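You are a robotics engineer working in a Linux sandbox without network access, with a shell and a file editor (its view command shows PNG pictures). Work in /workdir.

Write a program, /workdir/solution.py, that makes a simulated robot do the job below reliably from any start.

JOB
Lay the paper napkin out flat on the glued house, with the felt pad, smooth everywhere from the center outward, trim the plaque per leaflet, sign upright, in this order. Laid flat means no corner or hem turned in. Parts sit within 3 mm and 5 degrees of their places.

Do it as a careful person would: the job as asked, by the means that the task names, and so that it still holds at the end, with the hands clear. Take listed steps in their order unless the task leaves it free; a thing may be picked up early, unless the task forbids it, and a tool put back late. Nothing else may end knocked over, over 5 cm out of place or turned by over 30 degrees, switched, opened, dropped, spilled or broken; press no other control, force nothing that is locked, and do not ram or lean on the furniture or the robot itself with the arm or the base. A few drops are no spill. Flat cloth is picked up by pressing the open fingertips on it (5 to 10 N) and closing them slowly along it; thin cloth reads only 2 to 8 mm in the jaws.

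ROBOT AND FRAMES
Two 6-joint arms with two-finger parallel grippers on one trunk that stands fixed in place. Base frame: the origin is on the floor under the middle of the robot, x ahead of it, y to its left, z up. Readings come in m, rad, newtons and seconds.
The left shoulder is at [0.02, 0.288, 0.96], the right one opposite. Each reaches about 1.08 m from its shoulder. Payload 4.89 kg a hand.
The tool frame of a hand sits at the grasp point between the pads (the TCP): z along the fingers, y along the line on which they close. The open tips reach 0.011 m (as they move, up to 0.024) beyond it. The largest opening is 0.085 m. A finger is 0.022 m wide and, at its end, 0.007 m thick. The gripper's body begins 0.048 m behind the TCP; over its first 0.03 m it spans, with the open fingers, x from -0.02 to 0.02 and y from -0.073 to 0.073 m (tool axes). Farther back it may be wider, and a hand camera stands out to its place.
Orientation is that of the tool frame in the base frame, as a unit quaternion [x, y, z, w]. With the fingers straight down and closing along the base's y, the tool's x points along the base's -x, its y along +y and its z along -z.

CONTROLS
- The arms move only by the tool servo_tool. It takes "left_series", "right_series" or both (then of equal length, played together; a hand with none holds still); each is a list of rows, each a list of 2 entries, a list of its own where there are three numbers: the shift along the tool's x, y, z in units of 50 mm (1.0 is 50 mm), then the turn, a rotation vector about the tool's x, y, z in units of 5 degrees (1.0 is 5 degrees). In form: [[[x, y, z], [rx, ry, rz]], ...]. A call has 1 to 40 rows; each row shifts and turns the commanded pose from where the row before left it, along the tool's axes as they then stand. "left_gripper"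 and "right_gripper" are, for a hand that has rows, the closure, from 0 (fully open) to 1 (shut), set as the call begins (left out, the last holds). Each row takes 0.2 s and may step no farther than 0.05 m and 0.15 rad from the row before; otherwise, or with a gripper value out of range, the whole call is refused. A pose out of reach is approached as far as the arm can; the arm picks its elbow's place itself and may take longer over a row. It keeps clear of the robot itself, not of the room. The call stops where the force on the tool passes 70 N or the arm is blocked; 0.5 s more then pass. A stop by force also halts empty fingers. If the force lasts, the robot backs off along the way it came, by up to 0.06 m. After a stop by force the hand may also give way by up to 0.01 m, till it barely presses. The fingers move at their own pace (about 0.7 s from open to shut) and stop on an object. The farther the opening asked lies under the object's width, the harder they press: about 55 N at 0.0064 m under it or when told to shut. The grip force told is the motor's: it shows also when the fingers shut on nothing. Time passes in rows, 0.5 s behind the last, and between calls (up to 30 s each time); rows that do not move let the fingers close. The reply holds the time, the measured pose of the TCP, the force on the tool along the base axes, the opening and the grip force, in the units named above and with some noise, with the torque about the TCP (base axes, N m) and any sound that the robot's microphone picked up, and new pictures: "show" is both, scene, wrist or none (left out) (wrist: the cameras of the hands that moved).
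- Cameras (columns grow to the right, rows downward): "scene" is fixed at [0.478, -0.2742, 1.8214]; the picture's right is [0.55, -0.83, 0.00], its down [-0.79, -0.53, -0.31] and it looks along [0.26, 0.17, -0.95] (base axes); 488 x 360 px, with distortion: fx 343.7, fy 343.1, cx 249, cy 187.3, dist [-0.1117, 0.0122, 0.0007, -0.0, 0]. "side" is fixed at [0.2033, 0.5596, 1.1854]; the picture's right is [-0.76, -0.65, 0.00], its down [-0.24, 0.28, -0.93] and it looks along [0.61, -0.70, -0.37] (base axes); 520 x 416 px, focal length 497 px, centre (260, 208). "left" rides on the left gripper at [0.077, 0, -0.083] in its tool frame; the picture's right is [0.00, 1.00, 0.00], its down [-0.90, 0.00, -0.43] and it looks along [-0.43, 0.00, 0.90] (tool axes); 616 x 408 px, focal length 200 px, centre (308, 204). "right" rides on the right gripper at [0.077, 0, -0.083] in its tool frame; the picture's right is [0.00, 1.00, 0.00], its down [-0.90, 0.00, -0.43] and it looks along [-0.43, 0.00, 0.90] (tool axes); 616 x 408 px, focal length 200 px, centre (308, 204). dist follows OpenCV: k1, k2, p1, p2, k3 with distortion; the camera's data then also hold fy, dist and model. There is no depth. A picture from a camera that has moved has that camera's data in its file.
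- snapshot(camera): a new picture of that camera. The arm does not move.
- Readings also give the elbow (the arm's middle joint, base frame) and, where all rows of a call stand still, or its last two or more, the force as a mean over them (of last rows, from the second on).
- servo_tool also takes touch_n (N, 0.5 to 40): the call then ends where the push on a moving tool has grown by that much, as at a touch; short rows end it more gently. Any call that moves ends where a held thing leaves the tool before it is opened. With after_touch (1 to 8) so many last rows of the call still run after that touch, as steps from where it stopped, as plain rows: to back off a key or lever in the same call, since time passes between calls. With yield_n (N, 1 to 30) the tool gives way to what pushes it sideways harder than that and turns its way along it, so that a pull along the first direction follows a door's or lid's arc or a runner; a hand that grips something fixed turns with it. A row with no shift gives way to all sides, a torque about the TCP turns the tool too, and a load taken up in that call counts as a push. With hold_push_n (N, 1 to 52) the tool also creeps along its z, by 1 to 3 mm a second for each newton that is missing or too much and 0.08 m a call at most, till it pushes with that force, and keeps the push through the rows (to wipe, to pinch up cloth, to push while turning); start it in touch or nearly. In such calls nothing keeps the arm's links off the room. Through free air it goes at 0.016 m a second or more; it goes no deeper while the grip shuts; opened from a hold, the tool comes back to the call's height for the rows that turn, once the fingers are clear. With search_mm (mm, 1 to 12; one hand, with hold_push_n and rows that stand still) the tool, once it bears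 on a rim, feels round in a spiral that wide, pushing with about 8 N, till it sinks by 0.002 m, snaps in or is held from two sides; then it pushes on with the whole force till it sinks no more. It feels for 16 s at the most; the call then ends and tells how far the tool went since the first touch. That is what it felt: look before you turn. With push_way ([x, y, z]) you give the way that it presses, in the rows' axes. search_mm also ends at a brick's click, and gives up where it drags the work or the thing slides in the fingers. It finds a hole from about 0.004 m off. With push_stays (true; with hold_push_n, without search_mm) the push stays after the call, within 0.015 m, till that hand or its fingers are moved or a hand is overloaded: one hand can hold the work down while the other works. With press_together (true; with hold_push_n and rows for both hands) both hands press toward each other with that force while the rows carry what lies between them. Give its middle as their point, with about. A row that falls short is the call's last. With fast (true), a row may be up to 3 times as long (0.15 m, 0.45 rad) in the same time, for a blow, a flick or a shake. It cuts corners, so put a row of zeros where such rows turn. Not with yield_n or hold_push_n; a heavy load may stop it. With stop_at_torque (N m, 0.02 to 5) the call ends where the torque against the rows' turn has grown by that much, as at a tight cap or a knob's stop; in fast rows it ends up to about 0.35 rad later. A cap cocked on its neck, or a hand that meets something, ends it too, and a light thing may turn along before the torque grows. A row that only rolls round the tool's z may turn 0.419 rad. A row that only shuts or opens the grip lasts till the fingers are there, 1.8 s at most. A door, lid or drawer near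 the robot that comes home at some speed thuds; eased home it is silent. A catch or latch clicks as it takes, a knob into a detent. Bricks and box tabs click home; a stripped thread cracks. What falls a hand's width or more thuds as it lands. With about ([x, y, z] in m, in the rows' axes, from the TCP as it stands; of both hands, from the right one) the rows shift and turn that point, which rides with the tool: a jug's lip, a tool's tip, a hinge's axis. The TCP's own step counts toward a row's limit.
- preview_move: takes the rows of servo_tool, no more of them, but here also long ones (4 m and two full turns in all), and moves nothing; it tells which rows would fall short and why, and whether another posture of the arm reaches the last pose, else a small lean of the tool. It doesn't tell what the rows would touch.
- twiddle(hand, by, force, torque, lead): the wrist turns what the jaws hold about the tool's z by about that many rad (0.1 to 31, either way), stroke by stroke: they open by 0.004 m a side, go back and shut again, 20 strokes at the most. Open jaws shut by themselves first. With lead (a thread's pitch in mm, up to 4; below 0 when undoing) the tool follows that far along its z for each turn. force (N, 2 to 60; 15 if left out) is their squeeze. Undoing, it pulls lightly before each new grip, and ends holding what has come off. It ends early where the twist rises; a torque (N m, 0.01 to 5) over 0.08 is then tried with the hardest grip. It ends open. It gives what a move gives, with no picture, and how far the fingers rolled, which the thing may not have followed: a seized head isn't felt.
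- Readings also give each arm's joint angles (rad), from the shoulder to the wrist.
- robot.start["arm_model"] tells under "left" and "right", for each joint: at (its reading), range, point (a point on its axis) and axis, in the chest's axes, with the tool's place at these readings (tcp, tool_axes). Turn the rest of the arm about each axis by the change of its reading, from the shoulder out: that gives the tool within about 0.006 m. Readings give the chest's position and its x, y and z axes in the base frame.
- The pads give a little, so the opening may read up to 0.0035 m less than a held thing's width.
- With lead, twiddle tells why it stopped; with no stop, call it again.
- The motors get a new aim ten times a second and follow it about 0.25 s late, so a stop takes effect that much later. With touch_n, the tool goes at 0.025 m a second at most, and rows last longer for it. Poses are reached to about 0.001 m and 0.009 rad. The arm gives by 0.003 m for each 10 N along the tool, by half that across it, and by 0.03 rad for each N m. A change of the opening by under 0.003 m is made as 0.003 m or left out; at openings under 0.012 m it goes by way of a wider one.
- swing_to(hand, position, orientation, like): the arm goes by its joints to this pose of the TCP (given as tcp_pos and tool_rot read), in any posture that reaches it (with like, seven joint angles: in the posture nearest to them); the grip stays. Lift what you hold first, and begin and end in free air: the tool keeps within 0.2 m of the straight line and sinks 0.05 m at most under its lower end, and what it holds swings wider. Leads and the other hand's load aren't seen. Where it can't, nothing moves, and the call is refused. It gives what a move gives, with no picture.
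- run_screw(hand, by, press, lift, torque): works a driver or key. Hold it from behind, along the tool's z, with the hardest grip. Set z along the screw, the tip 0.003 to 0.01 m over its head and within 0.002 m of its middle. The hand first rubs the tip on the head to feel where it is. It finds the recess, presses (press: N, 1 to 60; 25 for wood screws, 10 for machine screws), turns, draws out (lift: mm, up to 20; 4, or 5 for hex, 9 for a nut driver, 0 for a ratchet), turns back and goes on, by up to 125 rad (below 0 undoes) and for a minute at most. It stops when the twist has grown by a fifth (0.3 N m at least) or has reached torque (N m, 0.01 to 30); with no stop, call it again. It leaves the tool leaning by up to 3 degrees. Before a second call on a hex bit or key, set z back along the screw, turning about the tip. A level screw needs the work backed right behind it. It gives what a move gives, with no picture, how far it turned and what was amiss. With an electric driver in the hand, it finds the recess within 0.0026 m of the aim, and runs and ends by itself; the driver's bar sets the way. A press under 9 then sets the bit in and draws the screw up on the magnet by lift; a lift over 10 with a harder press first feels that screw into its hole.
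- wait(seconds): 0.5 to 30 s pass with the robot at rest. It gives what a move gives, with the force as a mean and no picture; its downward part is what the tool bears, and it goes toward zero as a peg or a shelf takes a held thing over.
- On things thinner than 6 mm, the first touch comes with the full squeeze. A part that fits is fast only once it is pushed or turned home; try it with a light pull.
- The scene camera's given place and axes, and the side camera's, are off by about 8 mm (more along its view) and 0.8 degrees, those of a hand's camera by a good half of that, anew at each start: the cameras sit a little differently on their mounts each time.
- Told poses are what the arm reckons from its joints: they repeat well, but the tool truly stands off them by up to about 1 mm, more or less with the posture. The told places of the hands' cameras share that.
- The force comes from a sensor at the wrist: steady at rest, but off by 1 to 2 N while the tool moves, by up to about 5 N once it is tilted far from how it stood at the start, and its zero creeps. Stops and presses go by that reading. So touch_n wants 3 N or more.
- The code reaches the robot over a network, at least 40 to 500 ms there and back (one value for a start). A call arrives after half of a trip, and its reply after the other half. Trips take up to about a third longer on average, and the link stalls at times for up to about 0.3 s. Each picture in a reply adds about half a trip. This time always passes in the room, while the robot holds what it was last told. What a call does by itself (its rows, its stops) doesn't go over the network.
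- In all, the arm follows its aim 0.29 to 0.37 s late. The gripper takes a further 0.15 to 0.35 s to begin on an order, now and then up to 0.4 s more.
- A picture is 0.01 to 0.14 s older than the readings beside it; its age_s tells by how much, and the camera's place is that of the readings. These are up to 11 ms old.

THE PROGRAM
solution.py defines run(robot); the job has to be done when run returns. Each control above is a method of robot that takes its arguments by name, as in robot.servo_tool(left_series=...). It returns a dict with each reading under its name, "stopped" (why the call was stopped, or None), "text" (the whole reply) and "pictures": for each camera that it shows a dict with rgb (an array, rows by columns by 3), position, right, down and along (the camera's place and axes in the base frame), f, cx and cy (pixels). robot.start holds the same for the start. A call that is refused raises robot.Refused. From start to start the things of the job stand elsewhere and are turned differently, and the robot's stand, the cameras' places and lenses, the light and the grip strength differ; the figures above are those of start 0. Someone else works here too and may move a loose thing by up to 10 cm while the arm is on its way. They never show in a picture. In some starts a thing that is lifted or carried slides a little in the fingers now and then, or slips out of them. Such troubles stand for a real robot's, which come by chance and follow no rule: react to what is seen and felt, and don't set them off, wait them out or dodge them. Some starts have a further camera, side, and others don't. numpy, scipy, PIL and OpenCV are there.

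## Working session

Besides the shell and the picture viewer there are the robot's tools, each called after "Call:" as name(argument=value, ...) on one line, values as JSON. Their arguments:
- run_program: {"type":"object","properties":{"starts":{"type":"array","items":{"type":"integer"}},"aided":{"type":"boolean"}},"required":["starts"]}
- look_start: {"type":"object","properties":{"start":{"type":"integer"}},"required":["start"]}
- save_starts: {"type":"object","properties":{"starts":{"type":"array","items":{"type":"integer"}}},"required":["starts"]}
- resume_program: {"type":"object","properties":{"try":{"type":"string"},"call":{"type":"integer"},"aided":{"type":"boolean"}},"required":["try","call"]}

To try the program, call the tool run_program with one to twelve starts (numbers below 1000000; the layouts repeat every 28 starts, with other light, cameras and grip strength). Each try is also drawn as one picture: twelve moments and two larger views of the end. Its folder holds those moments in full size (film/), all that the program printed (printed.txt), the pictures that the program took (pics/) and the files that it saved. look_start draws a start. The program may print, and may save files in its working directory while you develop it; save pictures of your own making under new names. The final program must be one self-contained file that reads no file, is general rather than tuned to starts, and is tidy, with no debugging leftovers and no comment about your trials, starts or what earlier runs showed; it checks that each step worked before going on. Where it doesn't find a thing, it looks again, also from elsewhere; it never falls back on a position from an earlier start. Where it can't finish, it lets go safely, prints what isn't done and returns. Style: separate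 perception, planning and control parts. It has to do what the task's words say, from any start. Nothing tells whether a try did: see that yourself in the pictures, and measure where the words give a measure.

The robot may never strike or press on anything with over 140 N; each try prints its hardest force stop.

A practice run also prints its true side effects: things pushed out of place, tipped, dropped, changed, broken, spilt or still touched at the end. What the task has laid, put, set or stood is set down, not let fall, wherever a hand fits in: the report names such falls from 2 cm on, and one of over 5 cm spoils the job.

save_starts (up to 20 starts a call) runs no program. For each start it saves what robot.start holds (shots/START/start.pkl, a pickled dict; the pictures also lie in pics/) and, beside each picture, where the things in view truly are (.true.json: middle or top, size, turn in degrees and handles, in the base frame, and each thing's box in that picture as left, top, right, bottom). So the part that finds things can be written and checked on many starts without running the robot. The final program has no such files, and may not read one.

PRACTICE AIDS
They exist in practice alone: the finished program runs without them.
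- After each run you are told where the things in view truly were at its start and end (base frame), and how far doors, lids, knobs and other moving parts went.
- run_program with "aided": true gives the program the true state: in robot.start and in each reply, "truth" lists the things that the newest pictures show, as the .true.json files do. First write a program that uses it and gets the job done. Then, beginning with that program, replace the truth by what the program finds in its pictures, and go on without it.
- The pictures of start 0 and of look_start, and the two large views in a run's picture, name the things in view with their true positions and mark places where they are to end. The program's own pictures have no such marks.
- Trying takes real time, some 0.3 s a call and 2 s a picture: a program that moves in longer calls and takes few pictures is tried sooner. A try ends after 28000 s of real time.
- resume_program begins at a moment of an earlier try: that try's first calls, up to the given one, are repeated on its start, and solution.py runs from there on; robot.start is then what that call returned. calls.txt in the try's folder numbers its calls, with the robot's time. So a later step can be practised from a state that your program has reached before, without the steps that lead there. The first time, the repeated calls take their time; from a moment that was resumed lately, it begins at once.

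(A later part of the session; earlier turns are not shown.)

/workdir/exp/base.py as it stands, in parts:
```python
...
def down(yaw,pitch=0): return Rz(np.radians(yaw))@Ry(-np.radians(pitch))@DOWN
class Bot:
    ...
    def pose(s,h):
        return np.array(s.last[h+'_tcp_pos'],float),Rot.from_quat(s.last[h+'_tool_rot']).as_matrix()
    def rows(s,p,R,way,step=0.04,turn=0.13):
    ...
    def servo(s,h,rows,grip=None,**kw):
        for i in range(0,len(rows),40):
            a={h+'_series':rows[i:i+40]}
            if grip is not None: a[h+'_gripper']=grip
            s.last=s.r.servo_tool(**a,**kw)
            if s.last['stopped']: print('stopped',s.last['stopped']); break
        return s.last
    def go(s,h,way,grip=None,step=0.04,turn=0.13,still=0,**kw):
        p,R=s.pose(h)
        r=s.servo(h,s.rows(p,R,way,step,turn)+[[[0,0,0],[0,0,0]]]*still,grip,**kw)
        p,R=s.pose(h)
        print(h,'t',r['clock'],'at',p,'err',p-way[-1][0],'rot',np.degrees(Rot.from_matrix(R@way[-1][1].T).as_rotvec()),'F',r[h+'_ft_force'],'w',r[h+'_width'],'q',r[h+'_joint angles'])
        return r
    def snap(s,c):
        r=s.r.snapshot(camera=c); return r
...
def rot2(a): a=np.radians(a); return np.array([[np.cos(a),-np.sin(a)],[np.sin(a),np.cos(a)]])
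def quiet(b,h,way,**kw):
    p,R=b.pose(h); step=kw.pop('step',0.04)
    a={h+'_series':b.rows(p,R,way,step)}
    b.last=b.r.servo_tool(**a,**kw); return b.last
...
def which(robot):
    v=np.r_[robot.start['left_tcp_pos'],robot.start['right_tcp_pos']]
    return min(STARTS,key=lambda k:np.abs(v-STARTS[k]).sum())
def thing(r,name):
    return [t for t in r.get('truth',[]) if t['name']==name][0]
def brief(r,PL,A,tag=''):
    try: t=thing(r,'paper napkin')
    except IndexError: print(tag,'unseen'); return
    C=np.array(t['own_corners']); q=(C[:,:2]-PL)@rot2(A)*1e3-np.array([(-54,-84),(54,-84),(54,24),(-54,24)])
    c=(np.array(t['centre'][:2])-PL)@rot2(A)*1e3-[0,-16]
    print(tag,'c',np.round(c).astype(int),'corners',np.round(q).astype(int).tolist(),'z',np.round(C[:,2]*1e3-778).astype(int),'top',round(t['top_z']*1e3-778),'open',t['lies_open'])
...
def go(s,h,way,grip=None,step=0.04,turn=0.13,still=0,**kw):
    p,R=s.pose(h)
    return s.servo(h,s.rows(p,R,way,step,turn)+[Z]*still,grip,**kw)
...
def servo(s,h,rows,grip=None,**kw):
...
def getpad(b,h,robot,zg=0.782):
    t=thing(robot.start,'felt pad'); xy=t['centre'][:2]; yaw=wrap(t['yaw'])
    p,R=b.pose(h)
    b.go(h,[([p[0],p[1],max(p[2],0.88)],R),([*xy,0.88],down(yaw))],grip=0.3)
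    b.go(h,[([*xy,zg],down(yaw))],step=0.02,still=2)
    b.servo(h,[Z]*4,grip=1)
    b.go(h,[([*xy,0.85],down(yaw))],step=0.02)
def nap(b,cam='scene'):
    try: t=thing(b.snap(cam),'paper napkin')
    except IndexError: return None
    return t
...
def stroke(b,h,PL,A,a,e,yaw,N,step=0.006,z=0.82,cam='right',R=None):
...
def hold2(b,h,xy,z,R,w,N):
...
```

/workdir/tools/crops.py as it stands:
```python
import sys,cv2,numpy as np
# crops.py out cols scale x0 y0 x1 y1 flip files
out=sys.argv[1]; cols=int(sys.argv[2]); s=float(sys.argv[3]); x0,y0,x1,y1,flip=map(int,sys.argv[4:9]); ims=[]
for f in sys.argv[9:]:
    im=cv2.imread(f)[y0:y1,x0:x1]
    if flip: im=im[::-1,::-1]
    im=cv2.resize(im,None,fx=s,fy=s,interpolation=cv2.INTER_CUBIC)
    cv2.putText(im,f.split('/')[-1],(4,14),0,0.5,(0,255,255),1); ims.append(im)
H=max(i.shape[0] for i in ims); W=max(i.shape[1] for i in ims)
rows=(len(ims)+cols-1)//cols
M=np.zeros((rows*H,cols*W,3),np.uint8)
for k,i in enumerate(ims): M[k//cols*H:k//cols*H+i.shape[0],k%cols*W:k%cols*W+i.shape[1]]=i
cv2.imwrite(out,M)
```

```bash
cd /workdir; ls runs | tail -5; ls runs/016_start8/film runs/016_start8/pics | tr '\n' ' '
```

```text
014_start3
014_start5
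014_start8
015_start8
016_start8
runs/016_start8/film: 00_87s.png 01_90s.png 02_97s.png 03_97s.png 04_103s.png 05_109s.png 06_117s.png 07_124s.png 08_131s.png 09_131s.png 10_139s.png 11_144s.png  runs/016_start8/pics: 063_left.json 063_left.png 063_scene.json 063_scene.png 072_right.json 072_right.png 079_right.json 079_right.png 086_right.json 086_right.png 093_right.json 093_right.png 100_right.json 100_right.png 107_right.json 107_right.png 
```

View /workdir/runs/016_start8/film.png

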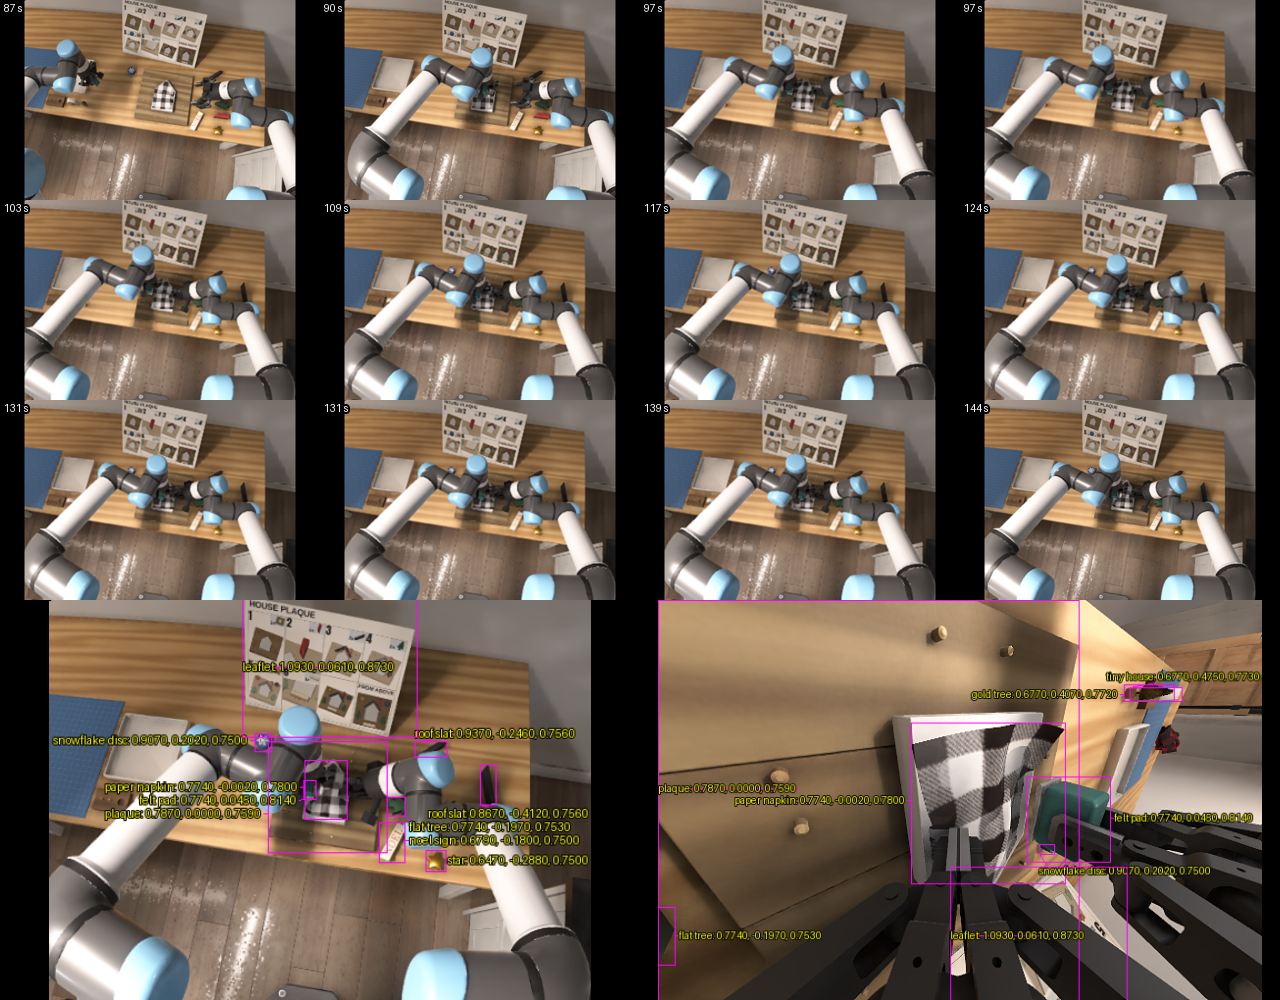

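```bash
cd /workdir; cat > exp/e14.py <<'E'
def run(robot):
    b=Bot(robot); h='left'
    PL,A=np.array([0.787,0.0]),-90
    b.go(h,[([0.787,0.09,0.86],down(0))])
    R=down(-90,-62)
    b.go('right',[([0.74,-0.17,0.92],down(0,0)),([0.77,-0.15,0.88],R)])
    hold2(b,'right',PL+rot2(A)@[0.028,-0.013],0.778,R,16,10)
    brief(b.snap('right'),PL,A)
    for yaw in (0,-90):
        for a in ((0,-13),(-10,-13),(-20,-13),(28,20),(28,30),(28,-50),(28,-60)):
            P=PL+rot2(A)@np.array(a)/1e3; p,R0=b.pose(h)
            r=robot.preview_move(left_series=b.rows(p,R0,[(p,down(yaw)),([*P,0.86],down(yaw)),([*P,0.82],down(yaw))],1,3))
            print(yaw,a,r['text'][:260].replace('\n',' '))
    for a,e,yaw,N in (((-3,-13),(-45,-13),0,3),((-3,-13),(-45,-13),0,3),((-3,-13),(-45,-13),0,5)):
        stroke(b,h,PL,A,a,e,yaw,N); print(b.last['right_ft_force'])
E
cat exp/base.py exp/e14.py > solution.py
```

```text
(no output)
```

Call:
resume_program(try="014_start8", call=47, aided=true)

```text
start 8: the program ran to its end; ended at 139 s after 39 calls; force stops 0; side effects: ply is still touched; picture: runs/017_start8/film.png
truly, at the start (base frame, m): paper napkin middle [0.732, 0.222, 0.741], its own corners [[0.664, 0.276, 0.74], [0.664, 0.168, 0.74], [0.772, 0.168, 0.74], [0.773, 0.276, 0.741]], 100% lying open; glued house top [0.775, 0.0, 0.778], turned -90.0 degrees; felt pad middle [0.786, 0.362, 0.759], turned -101.0 degrees; plaque middle [0.787, 0.0, 0.759], turned -90.0 degrees; roof slat middle [0.937, -0.246, 0.756], turned 132.0 degrees; roof slat middle [0.867, -0.412, 0.756], turned -168.0 degrees; chimney middle [0.724, -0.301, 0.755], turned -180.0 degrees; flat tree middle [0.774, -0.197, 0.753], turned 175.0 degrees; flat tree middle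 [0.785, -0.304, 0.753], turned -1.0 degrees; star middle [0.647, -0.288, 0.75], turned -20.0 degrees; snowflake disc middle [0.907, 0.202, 0.75], turned -117.0 degrees; noel sign middle [0.679, -0.18, 0.75], turned -20.0 degrees; gold tree middle [0.677, 0.407, 0.772], turned 180.0 degrees; tiny house middle [0.677, 0.475, 0.773], turned -84.0 degrees
truly, at the end (base frame, m): paper napkin middle [0.774, -0.007, 0.786], its own corners [[0.713, 0.036, 0.808], [0.717, -0.058, 0.785], [0.8, -0.049, 0.791], [0.806, 0.036, 0.781]], 78% lying open; glued house top [0.775, 0.0, 0.778], turned -90.0 degrees; felt pad middle [0.773, 0.046, 0.815], turned -180.0 degrees; plaque middle [0.787, 0.0, 0.759], turned -90.0 degrees; roof slat middle [0.937, -0.246, 0.756], turned 132.0 degrees; roof slat middle [0.867, -0.412, 0.756], turned -168.0 degrees; chimney middle [0.724, -0.301, 0.755], turned -180.0 degrees; flat tree middle [0.774, -0.197, 0.753], turned 175.0 degrees; flat tree middle [0.785, -0.304, 0.753], turned -1.0 degrees; star middle [0.647, -0.288, 0.75], turned -20.0 degrees; snowflake disc middle [0.907, 0.202, 0.75], turned -117.0 degrees; noel sign middle [0.679, -0.18, 0.75], turned -20.0 degrees; leaflet middle [1.093, 0.061, 0.873], turned -96.0 degrees; gold tree middle [0.677, 0.407, 0.772], turned 180.0 degrees; tiny house middle [0.677, 0.475, 0.773], turned -84.0 degrees
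hold 106.3 [0.7737, -0.0441, 0.8] F [-1.1, 1.7, 11.2] T [-0.26, 0.04, 0.09] w 0.0163 0.1 None []
[ 0.774  -0.0443  0.7991]
 c [0 2] corners [[4, 0], [3, 8], [-2, -2], [1, 1]] z [0 0 3 3] top 5 open 1.0
0 (0, -13) every row is in reach
0 (-10, -13) every row is in reach
0 (-20, -13) every row is in reach
0 (28, 20) every row is in reach
0 (28, 30) every row is in reach
0 (28, -50) every row is in reach
0 (28, -60) every row is in reach
-90 (0, -13) every row is in reach
-90 (-10, -13) every row is in reach
-90 (-20, -13) every row is in reach
-90 (28, 20) every row is in reach
-90 (28, 30) every row is in reach
-90 (28, -50) every row is in reach
-90 (28, -60) every row is in reach
(-3, -13)>(-45, -13) N3 F[-0.7, -1.1, 3.0] z0.8206 c [0 2] corners [[4, 2], [1, 10], [-6, -8], [5, -1]] z [ 6  0 10  4] top 13 open 0.97
[-0.3, 2.2, 8.4]
(-3, -13)>(-45, -13) N3 F[-0.6, -0.7, 4.0] z0.8209 c [0 2] corners [[4, 2], [1, 10], [-6, -8], [7, -2]] z [ 7  0 10  5] top 13 open 0.97
[1.8, 2.6, 7.9]
(-3, -13)>(-45, -13) N5 F[1.4, -0.9, 3.0] z0.8205 c [7 3] corners [[18, 10], [4, 14], [-5, -11], [18, -5]] z [31  7 13  3] top 31 open 0.78
[1.8, 2.3, 8.4]
```

```bash
cd /workdir; python3 tools/crops.py v/a.png 2 2 130 60 490 330 0 $(ls runs/017_start8/pics/*right.png)
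```

```text
(no output)
```

View /workdir/v/a.png

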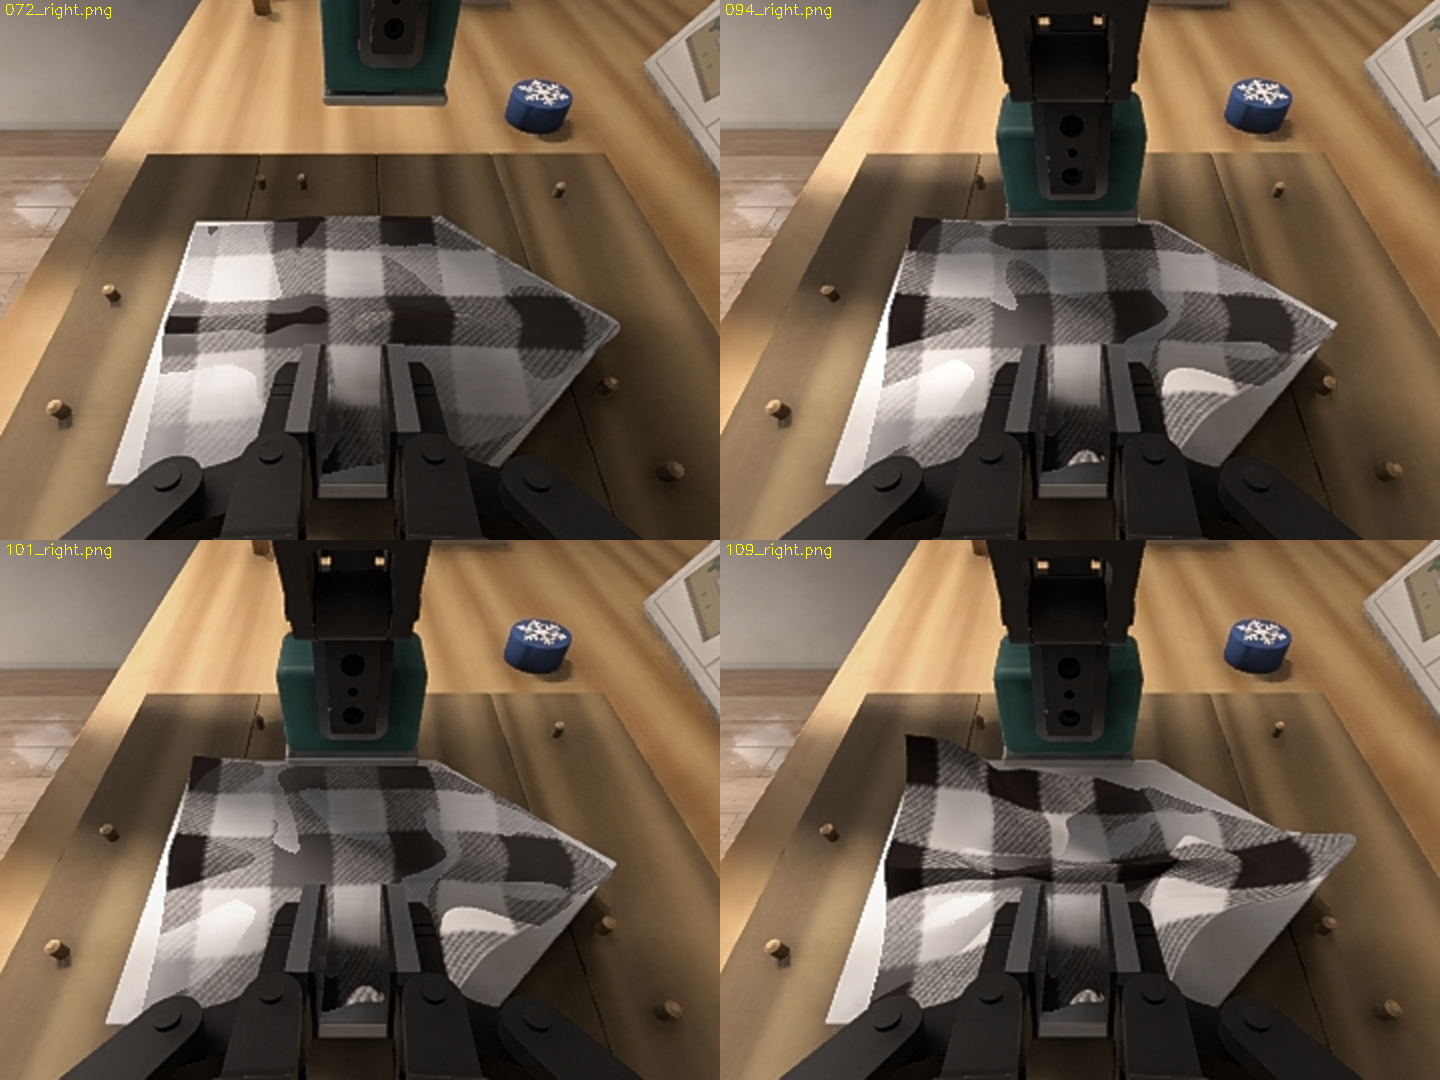

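```bash
cd /workdir; cat > exp/e15.py <<'E'
def run(robot):
    b=Bot(robot); h='left'; k=which(robot)
    # axis (0 long, 1 short), force, speed mm/s, tilt (leading edge down)
    V={1:(0.772,[(0,3,30,0),(0,6,30,0),(0,15,30,0),(0,30,30,0),(1,3,30,0),(1,6,30,0),(1,30,30,0)]),
       4:(0.772,[(1,4,30,10),(1,4,30,25),(0,4,30,10),(0,4,30,25),(1,4,30,3),(0,4,30,3),(1,4,30,-10),(0,4,30,-10)]),
       5:(0.772,[(0,4,3,0),(0,4,100,0),(0,4,200,0),(1,4,3,0),(1,4,200,0),(0,1.5,30,0),(1,1.5,30,0)]),
       }[k]
    t0=thing(robot.start,'paper napkin')
    home=np.array(t0['own_corners'])[:,:2].mean(0)
    b.go('right',[([0.72,-0.2,0.95],down(60,10)),([0.72,0.02,0.93],down(85,25))])
    zg=V[0]; getpad(b,h,robot,zg)
    for ax,N,v,tilt in V[1]:
        out=[]
        for rep in range(2):
            K=np.array(t0['own_corners'])[:,:2]; C=K.mean(0)
            d=np.array([1.,0,0])*(1 if C[0]<=home[0] else -1)
            R=down(0 if ax==0 else -90)
            R=Rot.from_rotvec(np.cross([0,0,1],d)*np.radians(tilt)).as_matrix()@R
            half=0.025 if ax==0 else 0.015
            z=0.74+(zg-0.74)*np.cos(np.radians(tilt))+half*abs(np.sin(np.radians(tilt)))
            P=np.r_[C+[0.01,0],z]
            b.go(h,[(P+[0,0,0.02],R)],turn=0.14)
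            b.go(h,[(P+[0,0,0.006],R)])
            b.go(h,[(P-[0,0,0.01],R)],step=0.002,touch_n=3)
            way=list(R.T@[0,0,-1.])
            b.servo(h,[Z]*4,hold_push_n=N,push_way=way); p,_=b.pose(h); e=p+d*0.02
            r=quiet(b,h,[(e,b.pose(h)[1])],step=v*0.2/1e3,hold_push_n=N,push_way=way)
            b.go(h,[(e+[0,0,0.03],R)],step=0.02)
            t=nap(b,'right') or nap(b)
            m=(np.array(t['own_corners'])[:,:2].mean(0)-C)*1e3*d[0]
            out.append('%4d,%4d top%2d F%.0f'%(m[0],m[1],t['top_z']*1e3-740,r[h+'_ft_force'][2])); t0=t
        print((ax,N,v,tilt),' | '.join(out))
E
cat exp/base.py exp/e15.py > solution.py
```

```text
(no output)
```

Call:
run_program(starts=[1,4,5], aided=true)

```text
start 1: the program ran to its end; ended at 135 s after 104 calls; force stops 3, the hardest at 70 N; side effects: none; picture: runs/018_start1/film.png
truly, at the start (base frame, m): paper napkin middle [0.732, 0.222, 0.741], its own corners [[0.664, 0.276, 0.74], [0.664, 0.168, 0.74], [0.772, 0.168, 0.74], [0.773, 0.276, 0.741]], 100% lying open; glued house top [0.793, -0.001, 0.778], turned -95.0 degrees; felt pad middle [0.857, 0.266, 0.759], turned -132.0 degrees; plaque middle [0.805, -0.002, 0.759], turned -95.0 degrees; roof slat middle [0.87, -0.259, 0.756], turned 80.0 degrees; roof slat middle [0.719, -0.481, 0.756], turned 167.0 degrees; chimney middle [0.642, -0.357, 0.755], turned -8.0 degrees; flat tree middle [0.774, -0.243, 0.753], turned -72.0 degrees; flat tree middle [0.731, -0.349, 0.753], turned 28.0 degrees; star middle [0.673, -0.212, 0.75], turned -96.0 degrees; snowflake disc middle [0.72, 0.314, 0.75], turned -100.0 degrees; noel sign middle [0.952, -0.396, 0.75], turned 171.0 degrees; gold tree middle [0.677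, 0.407, 0.772], turned 180.0 degrees; tiny house middle [0.677, 0.475, 0.773], turned -84.0 degrees
truly, at the end (base frame, m): paper napkin middle [0.749, 0.093, 0.768], its own corners [[0.69, 0.138, 0.776], [0.695, 0.067, 0.773], [0.786, 0.051, 0.783], [0.785, 0.128, 0.768]], 70% lying open; glued house top [0.806, -0.009, 0.778], turned -98.0 degrees; felt pad middle [0.745, 0.094, 0.795], turned 90.0 degrees; plaque middle [0.818, -0.011, 0.759], turned -98.0 degrees; roof slat middle [0.87, -0.259, 0.756], turned 80.0 degrees; roof slat middle [0.719, -0.481, 0.756], turned 167.0 degrees; chimney middle [0.642, -0.357, 0.755], turned -8.0 degrees; flat tree middle [0.774, -0.243, 0.753], turned -72.0 degrees; flat tree middle [0.731, -0.349, 0.753], turned 28.0 degrees; star middle [0.673, -0.212, 0.75], turned -96.0 degrees; snowflake disc middle [0.72, 0.314, 0.75], turned -100.0 degrees; noel sign middle [0.952, -0.396, 0.75], turned 171.0 degrees; gold tree middle [0.677, 0.407, 0.772], turned 180.0 degrees; tiny house middle [0.677, 0.475, 0.773], turned -84.0 degrees; leaflet middle [1.096, -0.116, 0.873], turned -86.0 degrees; white tray middle [0.84, 0.525, 0.751], turned -90.0 degrees
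(0, 3, 30, 0)   35,  30 top21 F3 |   13,  49 top13 F2
(0, 6, 30, 0)   11,  69 top33 F5 |    5,  57 top64 F6
stopped stopped in row 2 (left hand): the force on the tool passed its limit at 70 N (the readings are from after the stop); the commanded pose is now the measured one
(0, 15, 30, 0)   12,   4 top59 F14 |    9,  -1 top56 F19
(0, 30, 30, 0)    0,   0 top56 F0 |    8,  -4 top61 F-0
(1, 3, 30, 0)   28,  19 top43 F3 |    4,   0 top45 F2
stopped stopped in row 1 (left hand): the force on the tool passed its limit at 70 N (the readings are from after the stop); the commanded pose is now the measured one
(1, 6, 30, 0)    6,   2 top42 F1 |    5,   0 top42 F-0
stopped stopped in row 1 (left hand): the force on the tool passed its limit at 70 N (the readings are from after the stop); the commanded pose is now the measured one
(1, 30, 30, 0)    9,   1 top50 F17 |   24,   3 top58 F28

start 4: the program ran to its end; ended at 166 s after 117 calls; force stops 0; side effects: none; picture: runs/018_start4/film.png
truly, at the start (base frame, m): paper napkin middle [0.732, 0.222, 0.741], its own corners [[0.664, 0.276, 0.74], [0.664, 0.168, 0.74], [0.772, 0.168, 0.74], [0.773, 0.276, 0.741]], 100% lying open; glued house top [0.797, -0.001, 0.778], turned -91.0 degrees; felt pad middle [0.797, 0.327, 0.759], turned 149.0 degrees; plaque middle [0.809, -0.002, 0.759], turned -91.0 degrees; roof slat middle [0.644, -0.235, 0.756], turned 111.0 degrees; roof slat middle [0.805, -0.454, 0.756], turned -83.0 degrees; chimney middle [0.682, -0.473, 0.755], turned 59.0 degrees; flat tree middle [0.928, -0.213, 0.753], turned -66.0 degrees; flat tree middle [0.891, -0.331, 0.753], turned 125.0 degrees; star middle [0.693, -0.367, 0.75], turned -150.0 degrees; snowflake disc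 middle [0.664, 0.339, 0.75], turned -132.0 degrees; noel sign middle [0.749, -0.261, 0.75], turned -117.0 degrees
truly, at the end (base frame, m): paper napkin middle [0.702, 0.225, 0.744], its own corners [[0.668, 0.294, 0.752], [0.648, 0.196, 0.757], [0.7, 0.169, 0.749], [0.745, 0.255, 0.743]], 70% lying open; glued house top [0.797, -0.001, 0.778], turned -91.0 degrees; felt pad middle [0.707, 0.234, 0.792], turned 180.0 degrees; plaque middle [0.809, -0.002, 0.759], turned -91.0 degrees; roof slat middle [0.644, -0.235, 0.756], turned 111.0 degrees; roof slat middle [0.805, -0.454, 0.756], turned -83.0 degrees; chimney middle [0.682, -0.473, 0.755], turned 59.0 degrees; flat tree middle [0.928, -0.213, 0.753], turned -66.0 degrees; flat tree middle [0.891, -0.331, 0.753], turned 125.0 degrees; star middle [0.693, -0.367, 0.75], turned -150.0 degrees; snowflake disc middle [0.664, 0.339, 0.75], turned -132.0 degrees; noel sign middle [0.749, -0.261, 0.75], turned -117.0 degrees; gold tree middle [0.677, 0.407, 0.772], turned 180.0 degrees; tiny house middle [0.677, 0.475, 0.773], turned -84.0 degrees; white tray middle [0.84, 0.525, 0.751], turned -90.0 degrees; favor base middle [0.675, 0.58, 0.753], turned -90.0 degrees
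(1, 4, 30, 10)   57,  -6 top15 F3 |   97,   8 top18 F3
(1, 4, 30, 25)   20,   2 top20 F5 |   21,   1 top19 F3
(0, 4, 30, 10)   21,  -4 top20 F4 |   19,   0 top19 F2
(0, 4, 30, 25)   20,  -1 top19 F5 |   21,   1 top19 F3
(1, 4, 30, 3)   96,  -2 top18 F2 |   81,   0 top19 F4
(0, 4, 30, 3)   24,  -4 top19 F4 |   23, -12 top19 F5
(1, 4, 30, -10)  -12,   2 top18 F5 |  -37,   0 top19 F4
(0, 4, 30, -10)   17,   0 top19 F2 |   16,  -4 top19 F5

start 5: the program ran to its end; ended at 151 s after 103 calls; force stops 0; side effects: none; picture: runs/018_start5/film.png
truly, at the start (base frame, m): paper napkin middle [0.732, 0.222, 0.741], its own corners [[0.664, 0.276, 0.74], [0.664, 0.168, 0.74], [0.772, 0.168, 0.74], [0.773, 0.276, 0.741]], 100% lying open; glued house top [0.753, 0.012, 0.778], turned -92.0 degrees; felt pad middle [0.85, 0.346, 0.759], turned 143.0 degrees; plaque middle [0.765, 0.012, 0.759], turned -92.0 degrees; roof slat middle [0.633, -0.208, 0.756], turned -87.0 degrees; roof slat middle [0.778, -0.456, 0.756], turned -169.0 degrees; chimney middle [0.709, -0.346, 0.755], turned -44.0 degrees; flat tree middle [0.773, -0.193, 0.753], turned -178.0 degrees; flat tree middle [0.883, -0.365, 0.753], turned 95.0 degrees; star middle [0.885, -0.197, 0.75], turned -171.0 degrees; snowflake disc middle [0.726, 0.334, 0.75], turned 167.0 degrees; noel sign middle [0.692, -0.2, 0.75], turned -87.0 degrees; gold tree middle [0.677, 0.407, 0.772], turned 180.0 degrees; tiny house middle [0.677, 0.475, 0.773], turned -84.0 degrees
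truly, at the end (base frame, m): paper napkin middle [0.69, 0.23, 0.748], its own corners [[0.745, 0.223, 0.747], [0.717, 0.288, 0.749], [0.652, 0.247, 0.765], [0.701, 0.19, 0.76]], 60% lying open; glued house top [0.753, 0.012, 0.778], turned -92.0 degrees; felt pad middle [0.712, 0.237, 0.79], turned 90.0 degrees; plaque middle [0.765, 0.011, 0.759], turned -92.0 degrees; roof slat middle [0.633, -0.208, 0.756], turned -87.0 degrees; roof slat middle [0.778, -0.456, 0.756], turned -169.0 degrees; chimney middle [0.709, -0.346, 0.755], turned -44.0 degrees; flat tree middle [0.773, -0.193, 0.753], turned -178.0 degrees; flat tree middle [0.883, -0.365, 0.753], turned 95.0 degrees; star middle [0.885, -0.197, 0.75], turned -171.0 degrees; snowflake disc middle [0.731, 0.34, 0.75], turned 168.0 degrees; noel sign middle [0.692, -0.2, 0.75], turned -87.0 degrees; gold tree middle [0.677, 0.407, 0.772], turned 180.0 degrees; tiny house middle [0.677, 0.475, 0.773], turned -84.0 degrees; white tray middle [0.84, 0.525, 0.751], turned -90.0 degrees; favor base middle [0.675, 0.58, 0.753], turned -90.0 degrees
(0, 4, 3, 0)    6, -48 top35 F5 |   18, -12 top32 F5
(0, 4, 100, 0)   17,  -2 top41 F5 |   15, -76 top20 F2
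(0, 4, 200, 0)   15,  36 top40 F2 |   27,   2 top37 F3
(1, 4, 3, 0)  -11, -37 top33 F3 |   19, -18 top30 F3
(1, 4, 200, 0)   19,  -1 top31 F4 |   19,   0 top31 F4
(0, 1.5, 30, 0)   20,   0 top34 F0 |   19,   0 top34 F0
(1, 1.5, 30, 0)   19,   0 top34 F1 |   19,   0 top34 F0
```

```bash
cd /workdir; cat >> exp/base.py <<'E'
def tstroke(b,h,PL,A,a,e,yaw,N,tilt,v=40,cam='right',up=0.042):
    P=PL+rot2(A)@np.array(a)/1e3; E=PL+rot2(A)@np.array(e)/1e3
    R=down(yaw); d=np.r_[E-P,0]; s=R[:,1]*np.sign(R[:,1]@d)
    Q=Rot.from_rotvec(np.cross([0,0,1],s)*np.radians(tilt)).as_matrix(); R=Q@R
    T=np.r_[P,0.778+0.015*abs(np.sin(np.radians(tilt)))]+Q@[0,0,up]
    p,_=b.pose(h)
    b.go(h,[(T+[0,0,0.02],R)]); b.go(h,[(T+[0,0,0.006],R)])
    b.go(h,[(T-[0,0,0.01],R)],step=0.002,touch_n=3)
    way=list(R.T@[0,0,-1.])
    b.servo(h,[Z]*3,hold_push_n=N,push_way=way); p,R1=b.pose(h)
    r=quiet(b,h,[(p+d,R1)],step=v*0.2/1e3,hold_push_n=N,push_way=way)
    F=r[h+'_ft_force']; zz=r[h+'_tcp_pos'][2]
    b.go(h,[(T+d+[0,0,0.025],R)],step=0.02)
    brief(b.snap(cam),PL,A,'%s>%s N%s t%s F%s z%.4f'%(a,e,N,tilt,F,zz))
def unhold(b,h):
    p,R=b.pose(h); b.go(h,[(p+[0,0,0.03],R)],step=0.01)
E
cat > exp/e16.py <<'E'
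def run(robot):
    b=Bot(robot); h='left'
    PL,A=np.array([0.787,0.0]),-90
    b.go(h,[([0.787,0.09,0.86],down(0))])
    R=down(-90,-62)
    b.go('right',[([0.74,-0.17,0.92],down(0,0)),([0.77,-0.15,0.88],R)])
    hold2(b,'right',PL+rot2(A)@[0.028,-0.013],0.778,R,50,10)
    brief(b.snap('right'),PL,A)
    tstroke(b,h,PL,A,(-3,-13),(-45,-13),0,4,4)
    tstroke(b,h,PL,A,(-3,-13),(-45,-13),0,6,4)
    unhold(b,'right'); brief(b.snap('right'),PL,A)
    hold2(b,'right',PL+rot2(A)@[0.0,-0.06],0.778,R,0,10)
    tstroke(b,h,PL,A,(0,-13),(0,70),-90,4,4)
    unhold(b,'right'); brief(b.snap('right'),PL,A)
    b.go(h,[([0.787,0.09,0.86],down(-90))])
    hold2(b,'right',PL+rot2(A)@[0.0,0.03],0.778,R,0,10)
    tstroke(b,h,PL,A,(0,-13),(0,-75),-90,4,4)
    unhold(b,'right'); brief(b.snap('right'),PL,A)
E
cat exp/base.py exp/e16.py > solution.py
```

```text
(no output)
```

Call:
resume_program(try="014_start8", call=47, aided=true)

```text
start 8: the program ran to its end; ended at 172 s after 50 calls; force stops 0; side effects: none; picture: runs/019_start8/film.png
truly, at the start (base frame, m): paper napkin middle [0.732, 0.222, 0.741], its own corners [[0.664, 0.276, 0.74], [0.664, 0.168, 0.74], [0.772, 0.168, 0.74], [0.773, 0.276, 0.741]], 100% lying open; glued house top [0.775, 0.0, 0.778], turned -90.0 degrees; felt pad middle [0.786, 0.362, 0.759], turned -101.0 degrees; plaque middle [0.787, 0.0, 0.759], turned -90.0 degrees; roof slat middle [0.937, -0.246, 0.756], turned 132.0 degrees; roof slat middle [0.867, -0.412, 0.756], turned -168.0 degrees; chimney middle [0.724, -0.301, 0.755], turned -180.0 degrees; flat tree middle [0.774, -0.197, 0.753], turned 175.0 degrees; flat tree middle [0.785, -0.304, 0.753], turned -1.0 degrees; star middle [0.647, -0.288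, 0.75], turned -20.0 degrees; snowflake disc middle [0.907, 0.202, 0.75], turned -117.0 degrees; noel sign middle [0.679, -0.18, 0.75], turned -20.0 degrees; gold tree middle [0.677, 0.407, 0.772], turned 180.0 degrees; tiny house middle [0.677, 0.475, 0.773], turned -84.0 degrees
truly, at the end (base frame, m): paper napkin middle [0.786, 0.004, 0.782], its own corners [[0.716, 0.028, 0.78], [0.73, -0.026, 0.783], [0.822, -0.02, 0.788], [0.809, 0.031, 0.785]], 52% lying open; glued house top [0.775, 0.0, 0.778], turned -90.0 degrees; felt pad middle [0.71, 0.001, 0.822], turned 90.0 degrees; plaque middle [0.787, 0.0, 0.759], turned -90.0 degrees; roof slat middle [0.937, -0.246, 0.756], turned 132.0 degrees; roof slat middle [0.867, -0.412, 0.756], turned -168.0 degrees; chimney middle [0.724, -0.301, 0.755], turned -180.0 degrees; flat tree middle [0.774, -0.197, 0.753], turned 175.0 degrees; flat tree middle [0.785, -0.304, 0.753], turned -1.0 degrees; star middle [0.647, -0.288, 0.75], turned -20.0 degrees; snowflake disc middle [0.907, 0.202, 0.75], turned -117.0 degrees; noel sign middle [0.679, -0.18, 0.75], turned -20.0 degrees; leaflet middle [1.093, 0.061, 0.873], turned -96.0 degrees; gold tree middle [0.677, 0.407, 0.772], turned 180.0 degrees
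hold 105.6 [0.774, -0.0416, 0.7985] F [-0.7, 1.8, 8.9] T [-0.27, 0.11, 0.08] w 0.0506 0.4 None []
[ 0.774  -0.0412  0.7975]
 c [0 2] corners [[4, 0], [3, 9], [-2, -2], [1, 1]] z [0 0 2 4] top 5 open 1.0
(-3, -13)>(-45, -13) N4 t4 F[0.0, -1.9, 3.5] z0.8211 c [0 2] corners [[5, 4], [-2, 11], [-3, -3], [7, -2]] z [ 9 15  4  5] top 15 open 0.93
(-3, -13)>(-45, -13) N6 t4 F[-1.3, -4.8, 4.7] z0.8212 c [-2  2] corners [[9, 9], [-3, 12], [-7, -5], [6, -6]] z [13  1  5 16] top 16 open 0.86
 c [-2  2] corners [[9, 9], [-3, 12], [-7, -5], [7, -7]] z [13  0  4 18] top 18 open 0.87
hold 135.3 [0.7272, -0.0162, 0.7997] F [-0.8, 1.7, 9.4] T [-0.3, 0.08, 0.14] w 0.0 31.4 None []
[ 0.727  -0.0159  0.7989]
(0, -13)>(0, 70) N4 t4 F[-1.8, 0.2, 3.7] z0.8213 c [-2 19] corners [[25, 21], [-7, 50], [-35, 16], [21, 1]] z [15  6  9  5] top 16 open 0.61
 c [-2 19] corners [[25, 21], [-7, 50], [-35, 16], [21, 1]] z [16  7  9  5] top 16 open 0.62
hold 159.1 [0.8176, -0.0155, 0.7998] F [-1.3, 1.4, 10.3] T [-0.27, 0.05, 0.08] w 0.0 31.0 None []
[ 0.817  -0.0159  0.7989]
(0, -13)>(0, -75) N4 t4 F[2.2, 0.6, 3.4] z0.8209 c [-3 15] corners [[27, 12], [-27, 28], [-33, 11], [25, -2]] z [ 1  4  6 12] top 18 open 0.5
 c [-4 15] corners [[26, 13], [-28, 27], [-34, 11], [23, -2]] z [ 2  5 10  7] top 15 open 0.52
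```

```bash
cd /workdir; python3 tools/crops.py v/a.png 3 1.4 130 60 490 330 0 $(ls runs/019_start8/pics/*right.png)
```

```text
(no output)
```

View /workdir/v/a.png

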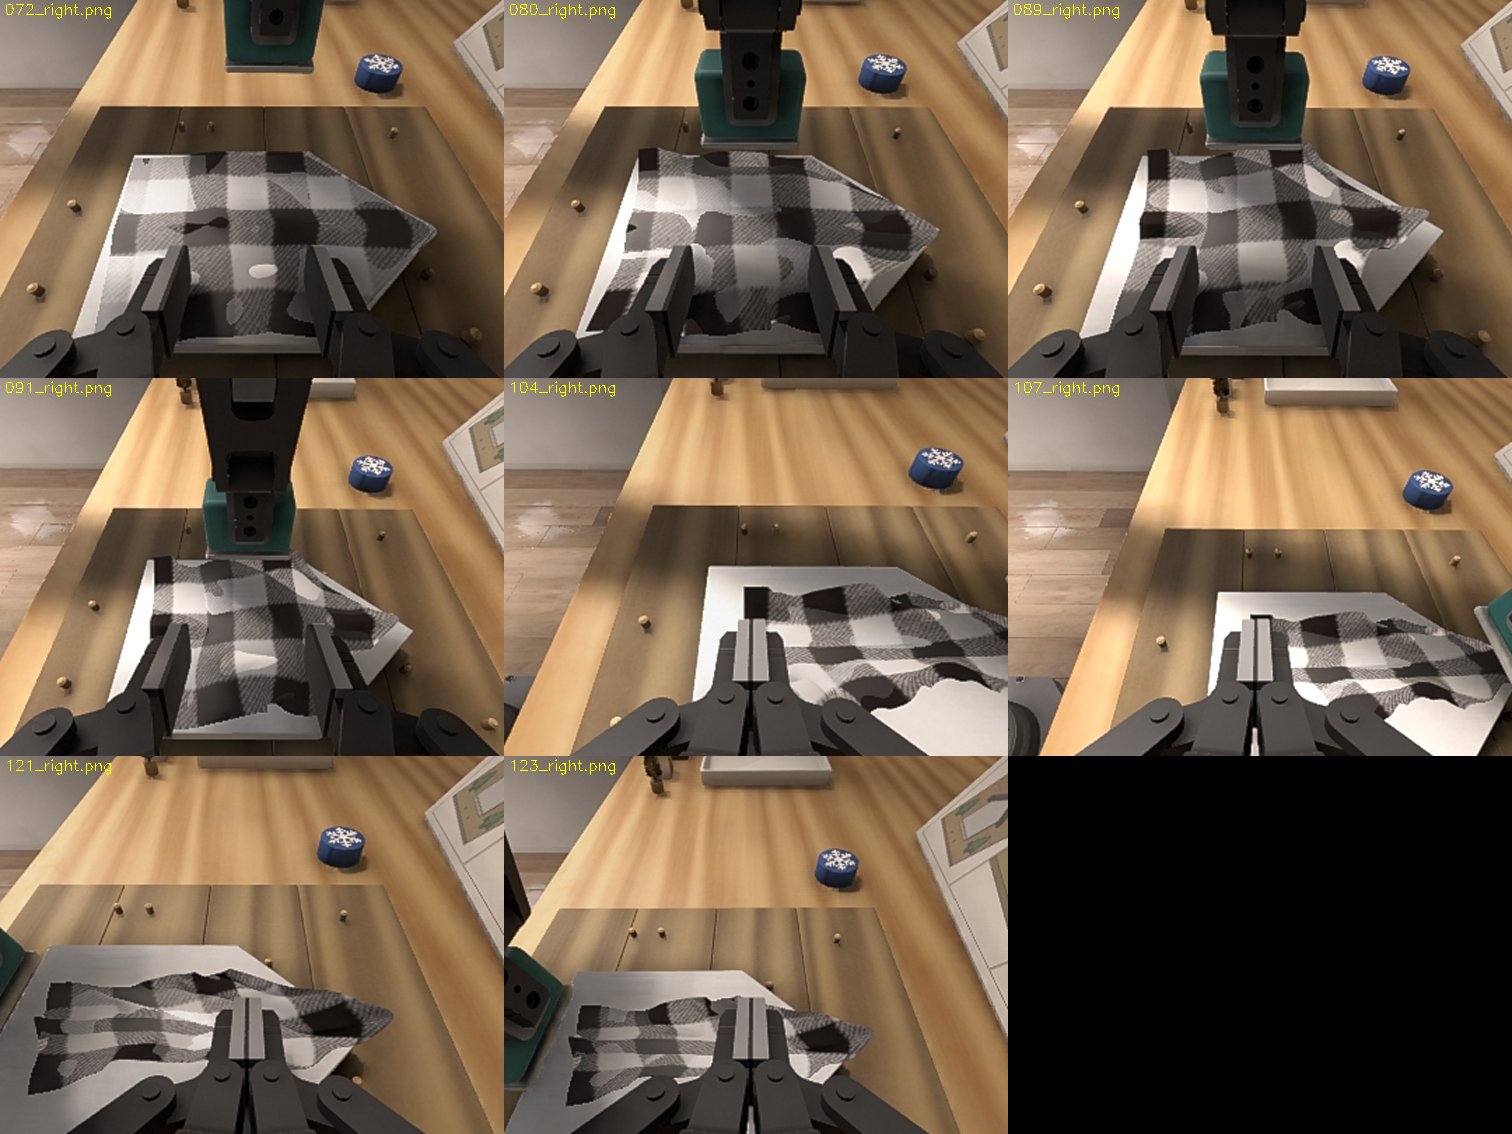

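```bash
cd /workdir; cat >> exp/base.py <<'E'
def dab(b,h,PL,A,a,e,R,N,zt,rows=1):
    P=PL+rot2(A)@np.array(a)/1e3; E=PL+rot2(A)@np.array(e)/1e3
    off=-R[:,2]*0.042
    T=np.r_[P+off[:2],zt]; d=np.r_[E-P,0]
    p,_=b.pose(h)
    b.go(h,[([p[0],p[1],max(p[2],zt+0.018)],R),(T+[0,0,0.018],R),(T+[0,0,0.004],R)],step=0.03)
    b.go(h,[(T-[0,0,0.006],R)],step=0.0015,touch_n=3)
    way=list(R.T@[0,0,-1.])
    b.servo(h,[Z]*2+[[list(R.T@d/0.05/rows),[0,0,0]]]*rows,hold_push_n=N,push_way=way)
    return b.last[h+'_ft_force'][2],b.last[h+'_tcp_pos'][2]
def shuffle(b,h,PL,A,R,N,s,K,zt,cam='right'):
    c=np.array([0,-13.]); ends=np.array([(-42,-13),(42,-13),(0,62),(0,-62),(-42,-62),(40,28),(42,-62),(-40,28)])
    for k in range(K):
        for i,e in enumerate(ends):
            d=e-c; L=np.linalg.norm(d); d=d/L
            a=c+d*(L-s)*k/(K-1)
            F,z=dab(b,h,PL,A,a,a+d*s,R,N,zt)
            if i%2==1 or k==0:
                p,_=b.pose(h); b.go(h,[(p+[0,0,0.018],R)]); brief(b.snap(cam),PL,A,'%d %d F%.1f z%.1f'%(k,i,F,z*1e3-800))
E
cat > exp/e17.py <<'E'
def run(robot):
    b=Bot(robot); h='left'
    PL,A=np.array([0.787,0.0]),-90
    b.go('right',[([0.74,-0.19,0.92],down(0,0)),([0.77,-0.13,0.88],down(-90,-62))])
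    shuffle(b,h,PL,A,down(0,4),4,6,3,0.8218)
    b.go(h,[([0.787,0.12,0.86],down(0))]); b.snap('right')
E
cat exp/base.py exp/e17.py > solution.py
```

```text
(no output)
```

Call:
resume_program(try="014_start8", call=47, aided=true)

```text
start 8: the program ran to its end; ended at 245 s after 107 calls; force stops 0; side effects: none; picture: runs/020_start8/film.png
truly, at the start (base frame, m): paper napkin middle [0.732, 0.222, 0.741], its own corners [[0.664, 0.276, 0.74], [0.664, 0.168, 0.74], [0.772, 0.168, 0.74], [0.773, 0.276, 0.741]], 100% lying open; glued house top [0.775, 0.0, 0.778], turned -90.0 degrees; felt pad middle [0.786, 0.362, 0.759], turned -101.0 degrees; plaque middle [0.787, 0.0, 0.759], turned -90.0 degrees; roof slat middle [0.937, -0.246, 0.756], turned 132.0 degrees; roof slat middle [0.867, -0.412, 0.756], turned -168.0 degrees; chimney middle [0.724, -0.301, 0.755], turned -180.0 degrees; flat tree middle [0.774, -0.197, 0.753], turned 175.0 degrees; flat tree middle [0.785, -0.304, 0.753], turned -1.0 degrees; star middle [0.647, -0.288, 0.75], turned -20.0 degrees; snowflake disc middle [0.907, 0.202, 0.75], turned -117.0 degrees; noel sign middle [0.679, -0.18, 0.75], turned -20.0 degrees; gold tree middle [0.677, 0.407, 0.772], turned 180.0 degrees; tiny house middle [0.677, 0.475, 0.773], turned -84.0 degrees
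truly, at the end (base frame, m): paper napkin middle [0.739, -0.004, 0.78], its own corners [[0.692, 0.048, 0.798], [0.704, -0.046, 0.78], [0.757, -0.039, 0.781], [0.769, 0.026, 0.783]], 61% lying open; glued house top [0.775, 0.0, 0.778], turned -90.0 degrees; felt pad middle [0.786, 0.12, 0.837], turned -180.0 degrees; plaque middle [0.787, 0.0, 0.759], turned -90.0 degrees; roof slat middle [0.937, -0.246, 0.756], turned 132.0 degrees; roof slat middle [0.867, -0.412, 0.756], turned -168.0 degrees; chimney middle [0.724, -0.301, 0.755], turned -180.0 degrees; flat tree middle [0.774, -0.197, 0.753], turned 175.0 degrees; flat tree middle [0.785, -0.304, 0.753], turned -1.0 degrees; star middle [0.647, -0.288, 0.75], turned -20.0 degrees; snowflake disc middle [0.907, 0.202, 0.75], turned -117.0 degrees; noel sign middle [0.679, -0.18, 0.75], turned -20.0 degrees; leaflet middle [1.093, 0.061, 0.873], turned -96.0 degrees; gold tree middle [0.677, 0.407, 0.772], turned 180.0 degrees; tiny house middle [0.677, 0.475, 0.773], turned -84.0 degrees; white tray middle [0.84, 0.525, 0.751], turned -90.0 degrees
0 0 F4.9 z21.9 c [0 2] corners [[4, 1], [3, 8], [-2, -2], [1, 1]] z [5 6 0 1] top 10 open 1.0
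0 1 F5.5 z22.0 c [0 2] corners [[4, 1], [3, 9], [-2, -2], [1, 1]] z [2 0 0 1] top 6 open 1.0
0 2 F3.9 z21.9 c [0 2] corners [[1, 6], [0, 7], [-2, -2], [1, 1]] z [6 0 0 0] top 6 open 1.0
0 3 F5.2 z22.0 c [ 6 -1] corners [[8, 5], [7, 10], [-2, -2], [9, -7]] z [12 -1  0  1] top 16 open 0.93
0 4 F4.4 z21.9 c [ -4 -10] corners [[-7, -1], [-7, -2], [-12, -17], [2, -12]] z [ 9  0 15  1] top 15 open 0.95
0 5 F5.0 z21.8 c [ -3 -11] corners [[-11, 3], [-12, -7], [-8, -24], [8, -8]] z [ 7 -2 15  1] top 15 open 0.92
0 6 F2.6 z22.0 c [-12 -15] corners [[-22, 6], [-24, -9], [-22, -35], [5, -15]] z [ 4 -3 14  6] top 34 open 0.85
0 7 F4.5 z21.7 c [ -8 -13] corners [[-24, 17], [-29, -11], [-16, -41], [13, -7]] z [ 8 -3  6  2] top 20 open 0.84
1 1 F3.5 z21.8 c [ -1 -16] corners [[-17, 15], [-22, -6], [-6, -47], [22, -16]] z [11 -2  6 10] top 20 open 0.79
1 3 F4.1 z21.8 c [  1 -19] corners [[-1, 7], [-13, -6], [-7, -45], [20, -22]] z [26 -2  4  7] top 26 open 0.76
1 5 F4.2 z21.8 c [ -5 -20] corners [[-16, 21], [-25, -2], [-20, -56], [23, -23]] z [23  8 11  8] top 25 open 0.65
1 7 F4.3 z21.8 c [ -4 -27] corners [[-7, -2], [-13, -1], [-20, -53], [15, -36]] z [23 10 10  6] top 23 open 0.71
2 1 F4.4 z21.7 c [ -3 -29] corners [[-4, -3], [-13, -2], [-17, -54], [16, -38]] z [25  3  4  6] top 25 open 0.7
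2 3 F3.1 z21.7 c [  4 -31] corners [[5, -11], [-5, 5], [-15, -54], [26, -41]] z [20 15  2  8] top 20 open 0.63
2 5 F4.1 z21.6 c [  4 -31] corners [[6, -11], [-4, 4], [-15, -54], [28, -42]] z [20 12  3  5] top 20 open 0.61
2 7 F4.6 z21.5 c [  4 -32] corners [[6, -11], [-8, 1], [-15, -54], [28, -42]] z [20  2  3  5] top 20 open 0.61
```

```bash
cd /workdir; cat >> exp/base.py <<'E'
def rub(b,h,PL,A,a,e,R,N,zt,v=30,cam='right'):
    P=PL+rot2(A)@np.array(a)/1e3; E=PL+rot2(A)@np.array(e)/1e3
    off=-R[:,2]*0.042
    T=np.r_[P+off[:2],zt]; d=np.r_[E-P,0]
    b.go(h,[(T+[0,0,0.035],R)],step=0.03); b.go(h,[(T+[0,0,0.005],R)],step=0.02)
    b.go(h,[(T-[0,0,0.006],R)],step=0.0015,touch_n=3)
    way=list(R.T@[0,0,-1.]); rows=max(1,int(round(np.linalg.norm(d)*1e3/v/0.2)))
    b.servo(h,[Z]*3,hold_push_n=N,push_way=way); p0,_=b.pose(h)
    b.servo(h,[[list(R.T@d/0.05/rows),[0,0,0]]]*rows,hold_push_n=N,push_way=way)
    F=b.last[h+'_ft_force']; p,_=b.pose(h)
    b.go(h,[(p+[0,0,0.035],R)],step=0.02)
    r=b.snap(cam); brief(r,PL,A,'%s>%s N%s F%s went%s'%(a,e,N,F,np.round((p-p0)*1e3,1)))
    try: return thing(r,'paper napkin')['lies_open']>0.88
    except IndexError: return True
E
cat > exp/e18.py <<'E'
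def run(robot):
    b=Bot(robot); h='left'
    PL,A=np.array([0.787,0.0]),-90
    b.go('right',[([0.74,-0.19,0.92],down(0,0)),([0.77,-0.15,0.88],down(-90,-62))])
    for a,e,R,N in (((0,-13),(-15,-13),down(0,4),4),((0,-13),(15,-13),down(0,4),4),((0,-13),(-40,-13),down(0,4),4),((0,-13),(40,-13),down(0,4),4),
        ((0,-13),(0,20),down(-90,4),4),((0,-13),(0,-50),down(-90,4),4),((0,-13),(-40,-13),down(0,-4),4),((0,-13),(40,-13),down(0,-4),4)):
        if not rub(b,h,PL,A,a,e,R,N,0.8218): break
E
cat exp/base.py exp/e18.py > solution.py
```

```text
(no output)
```

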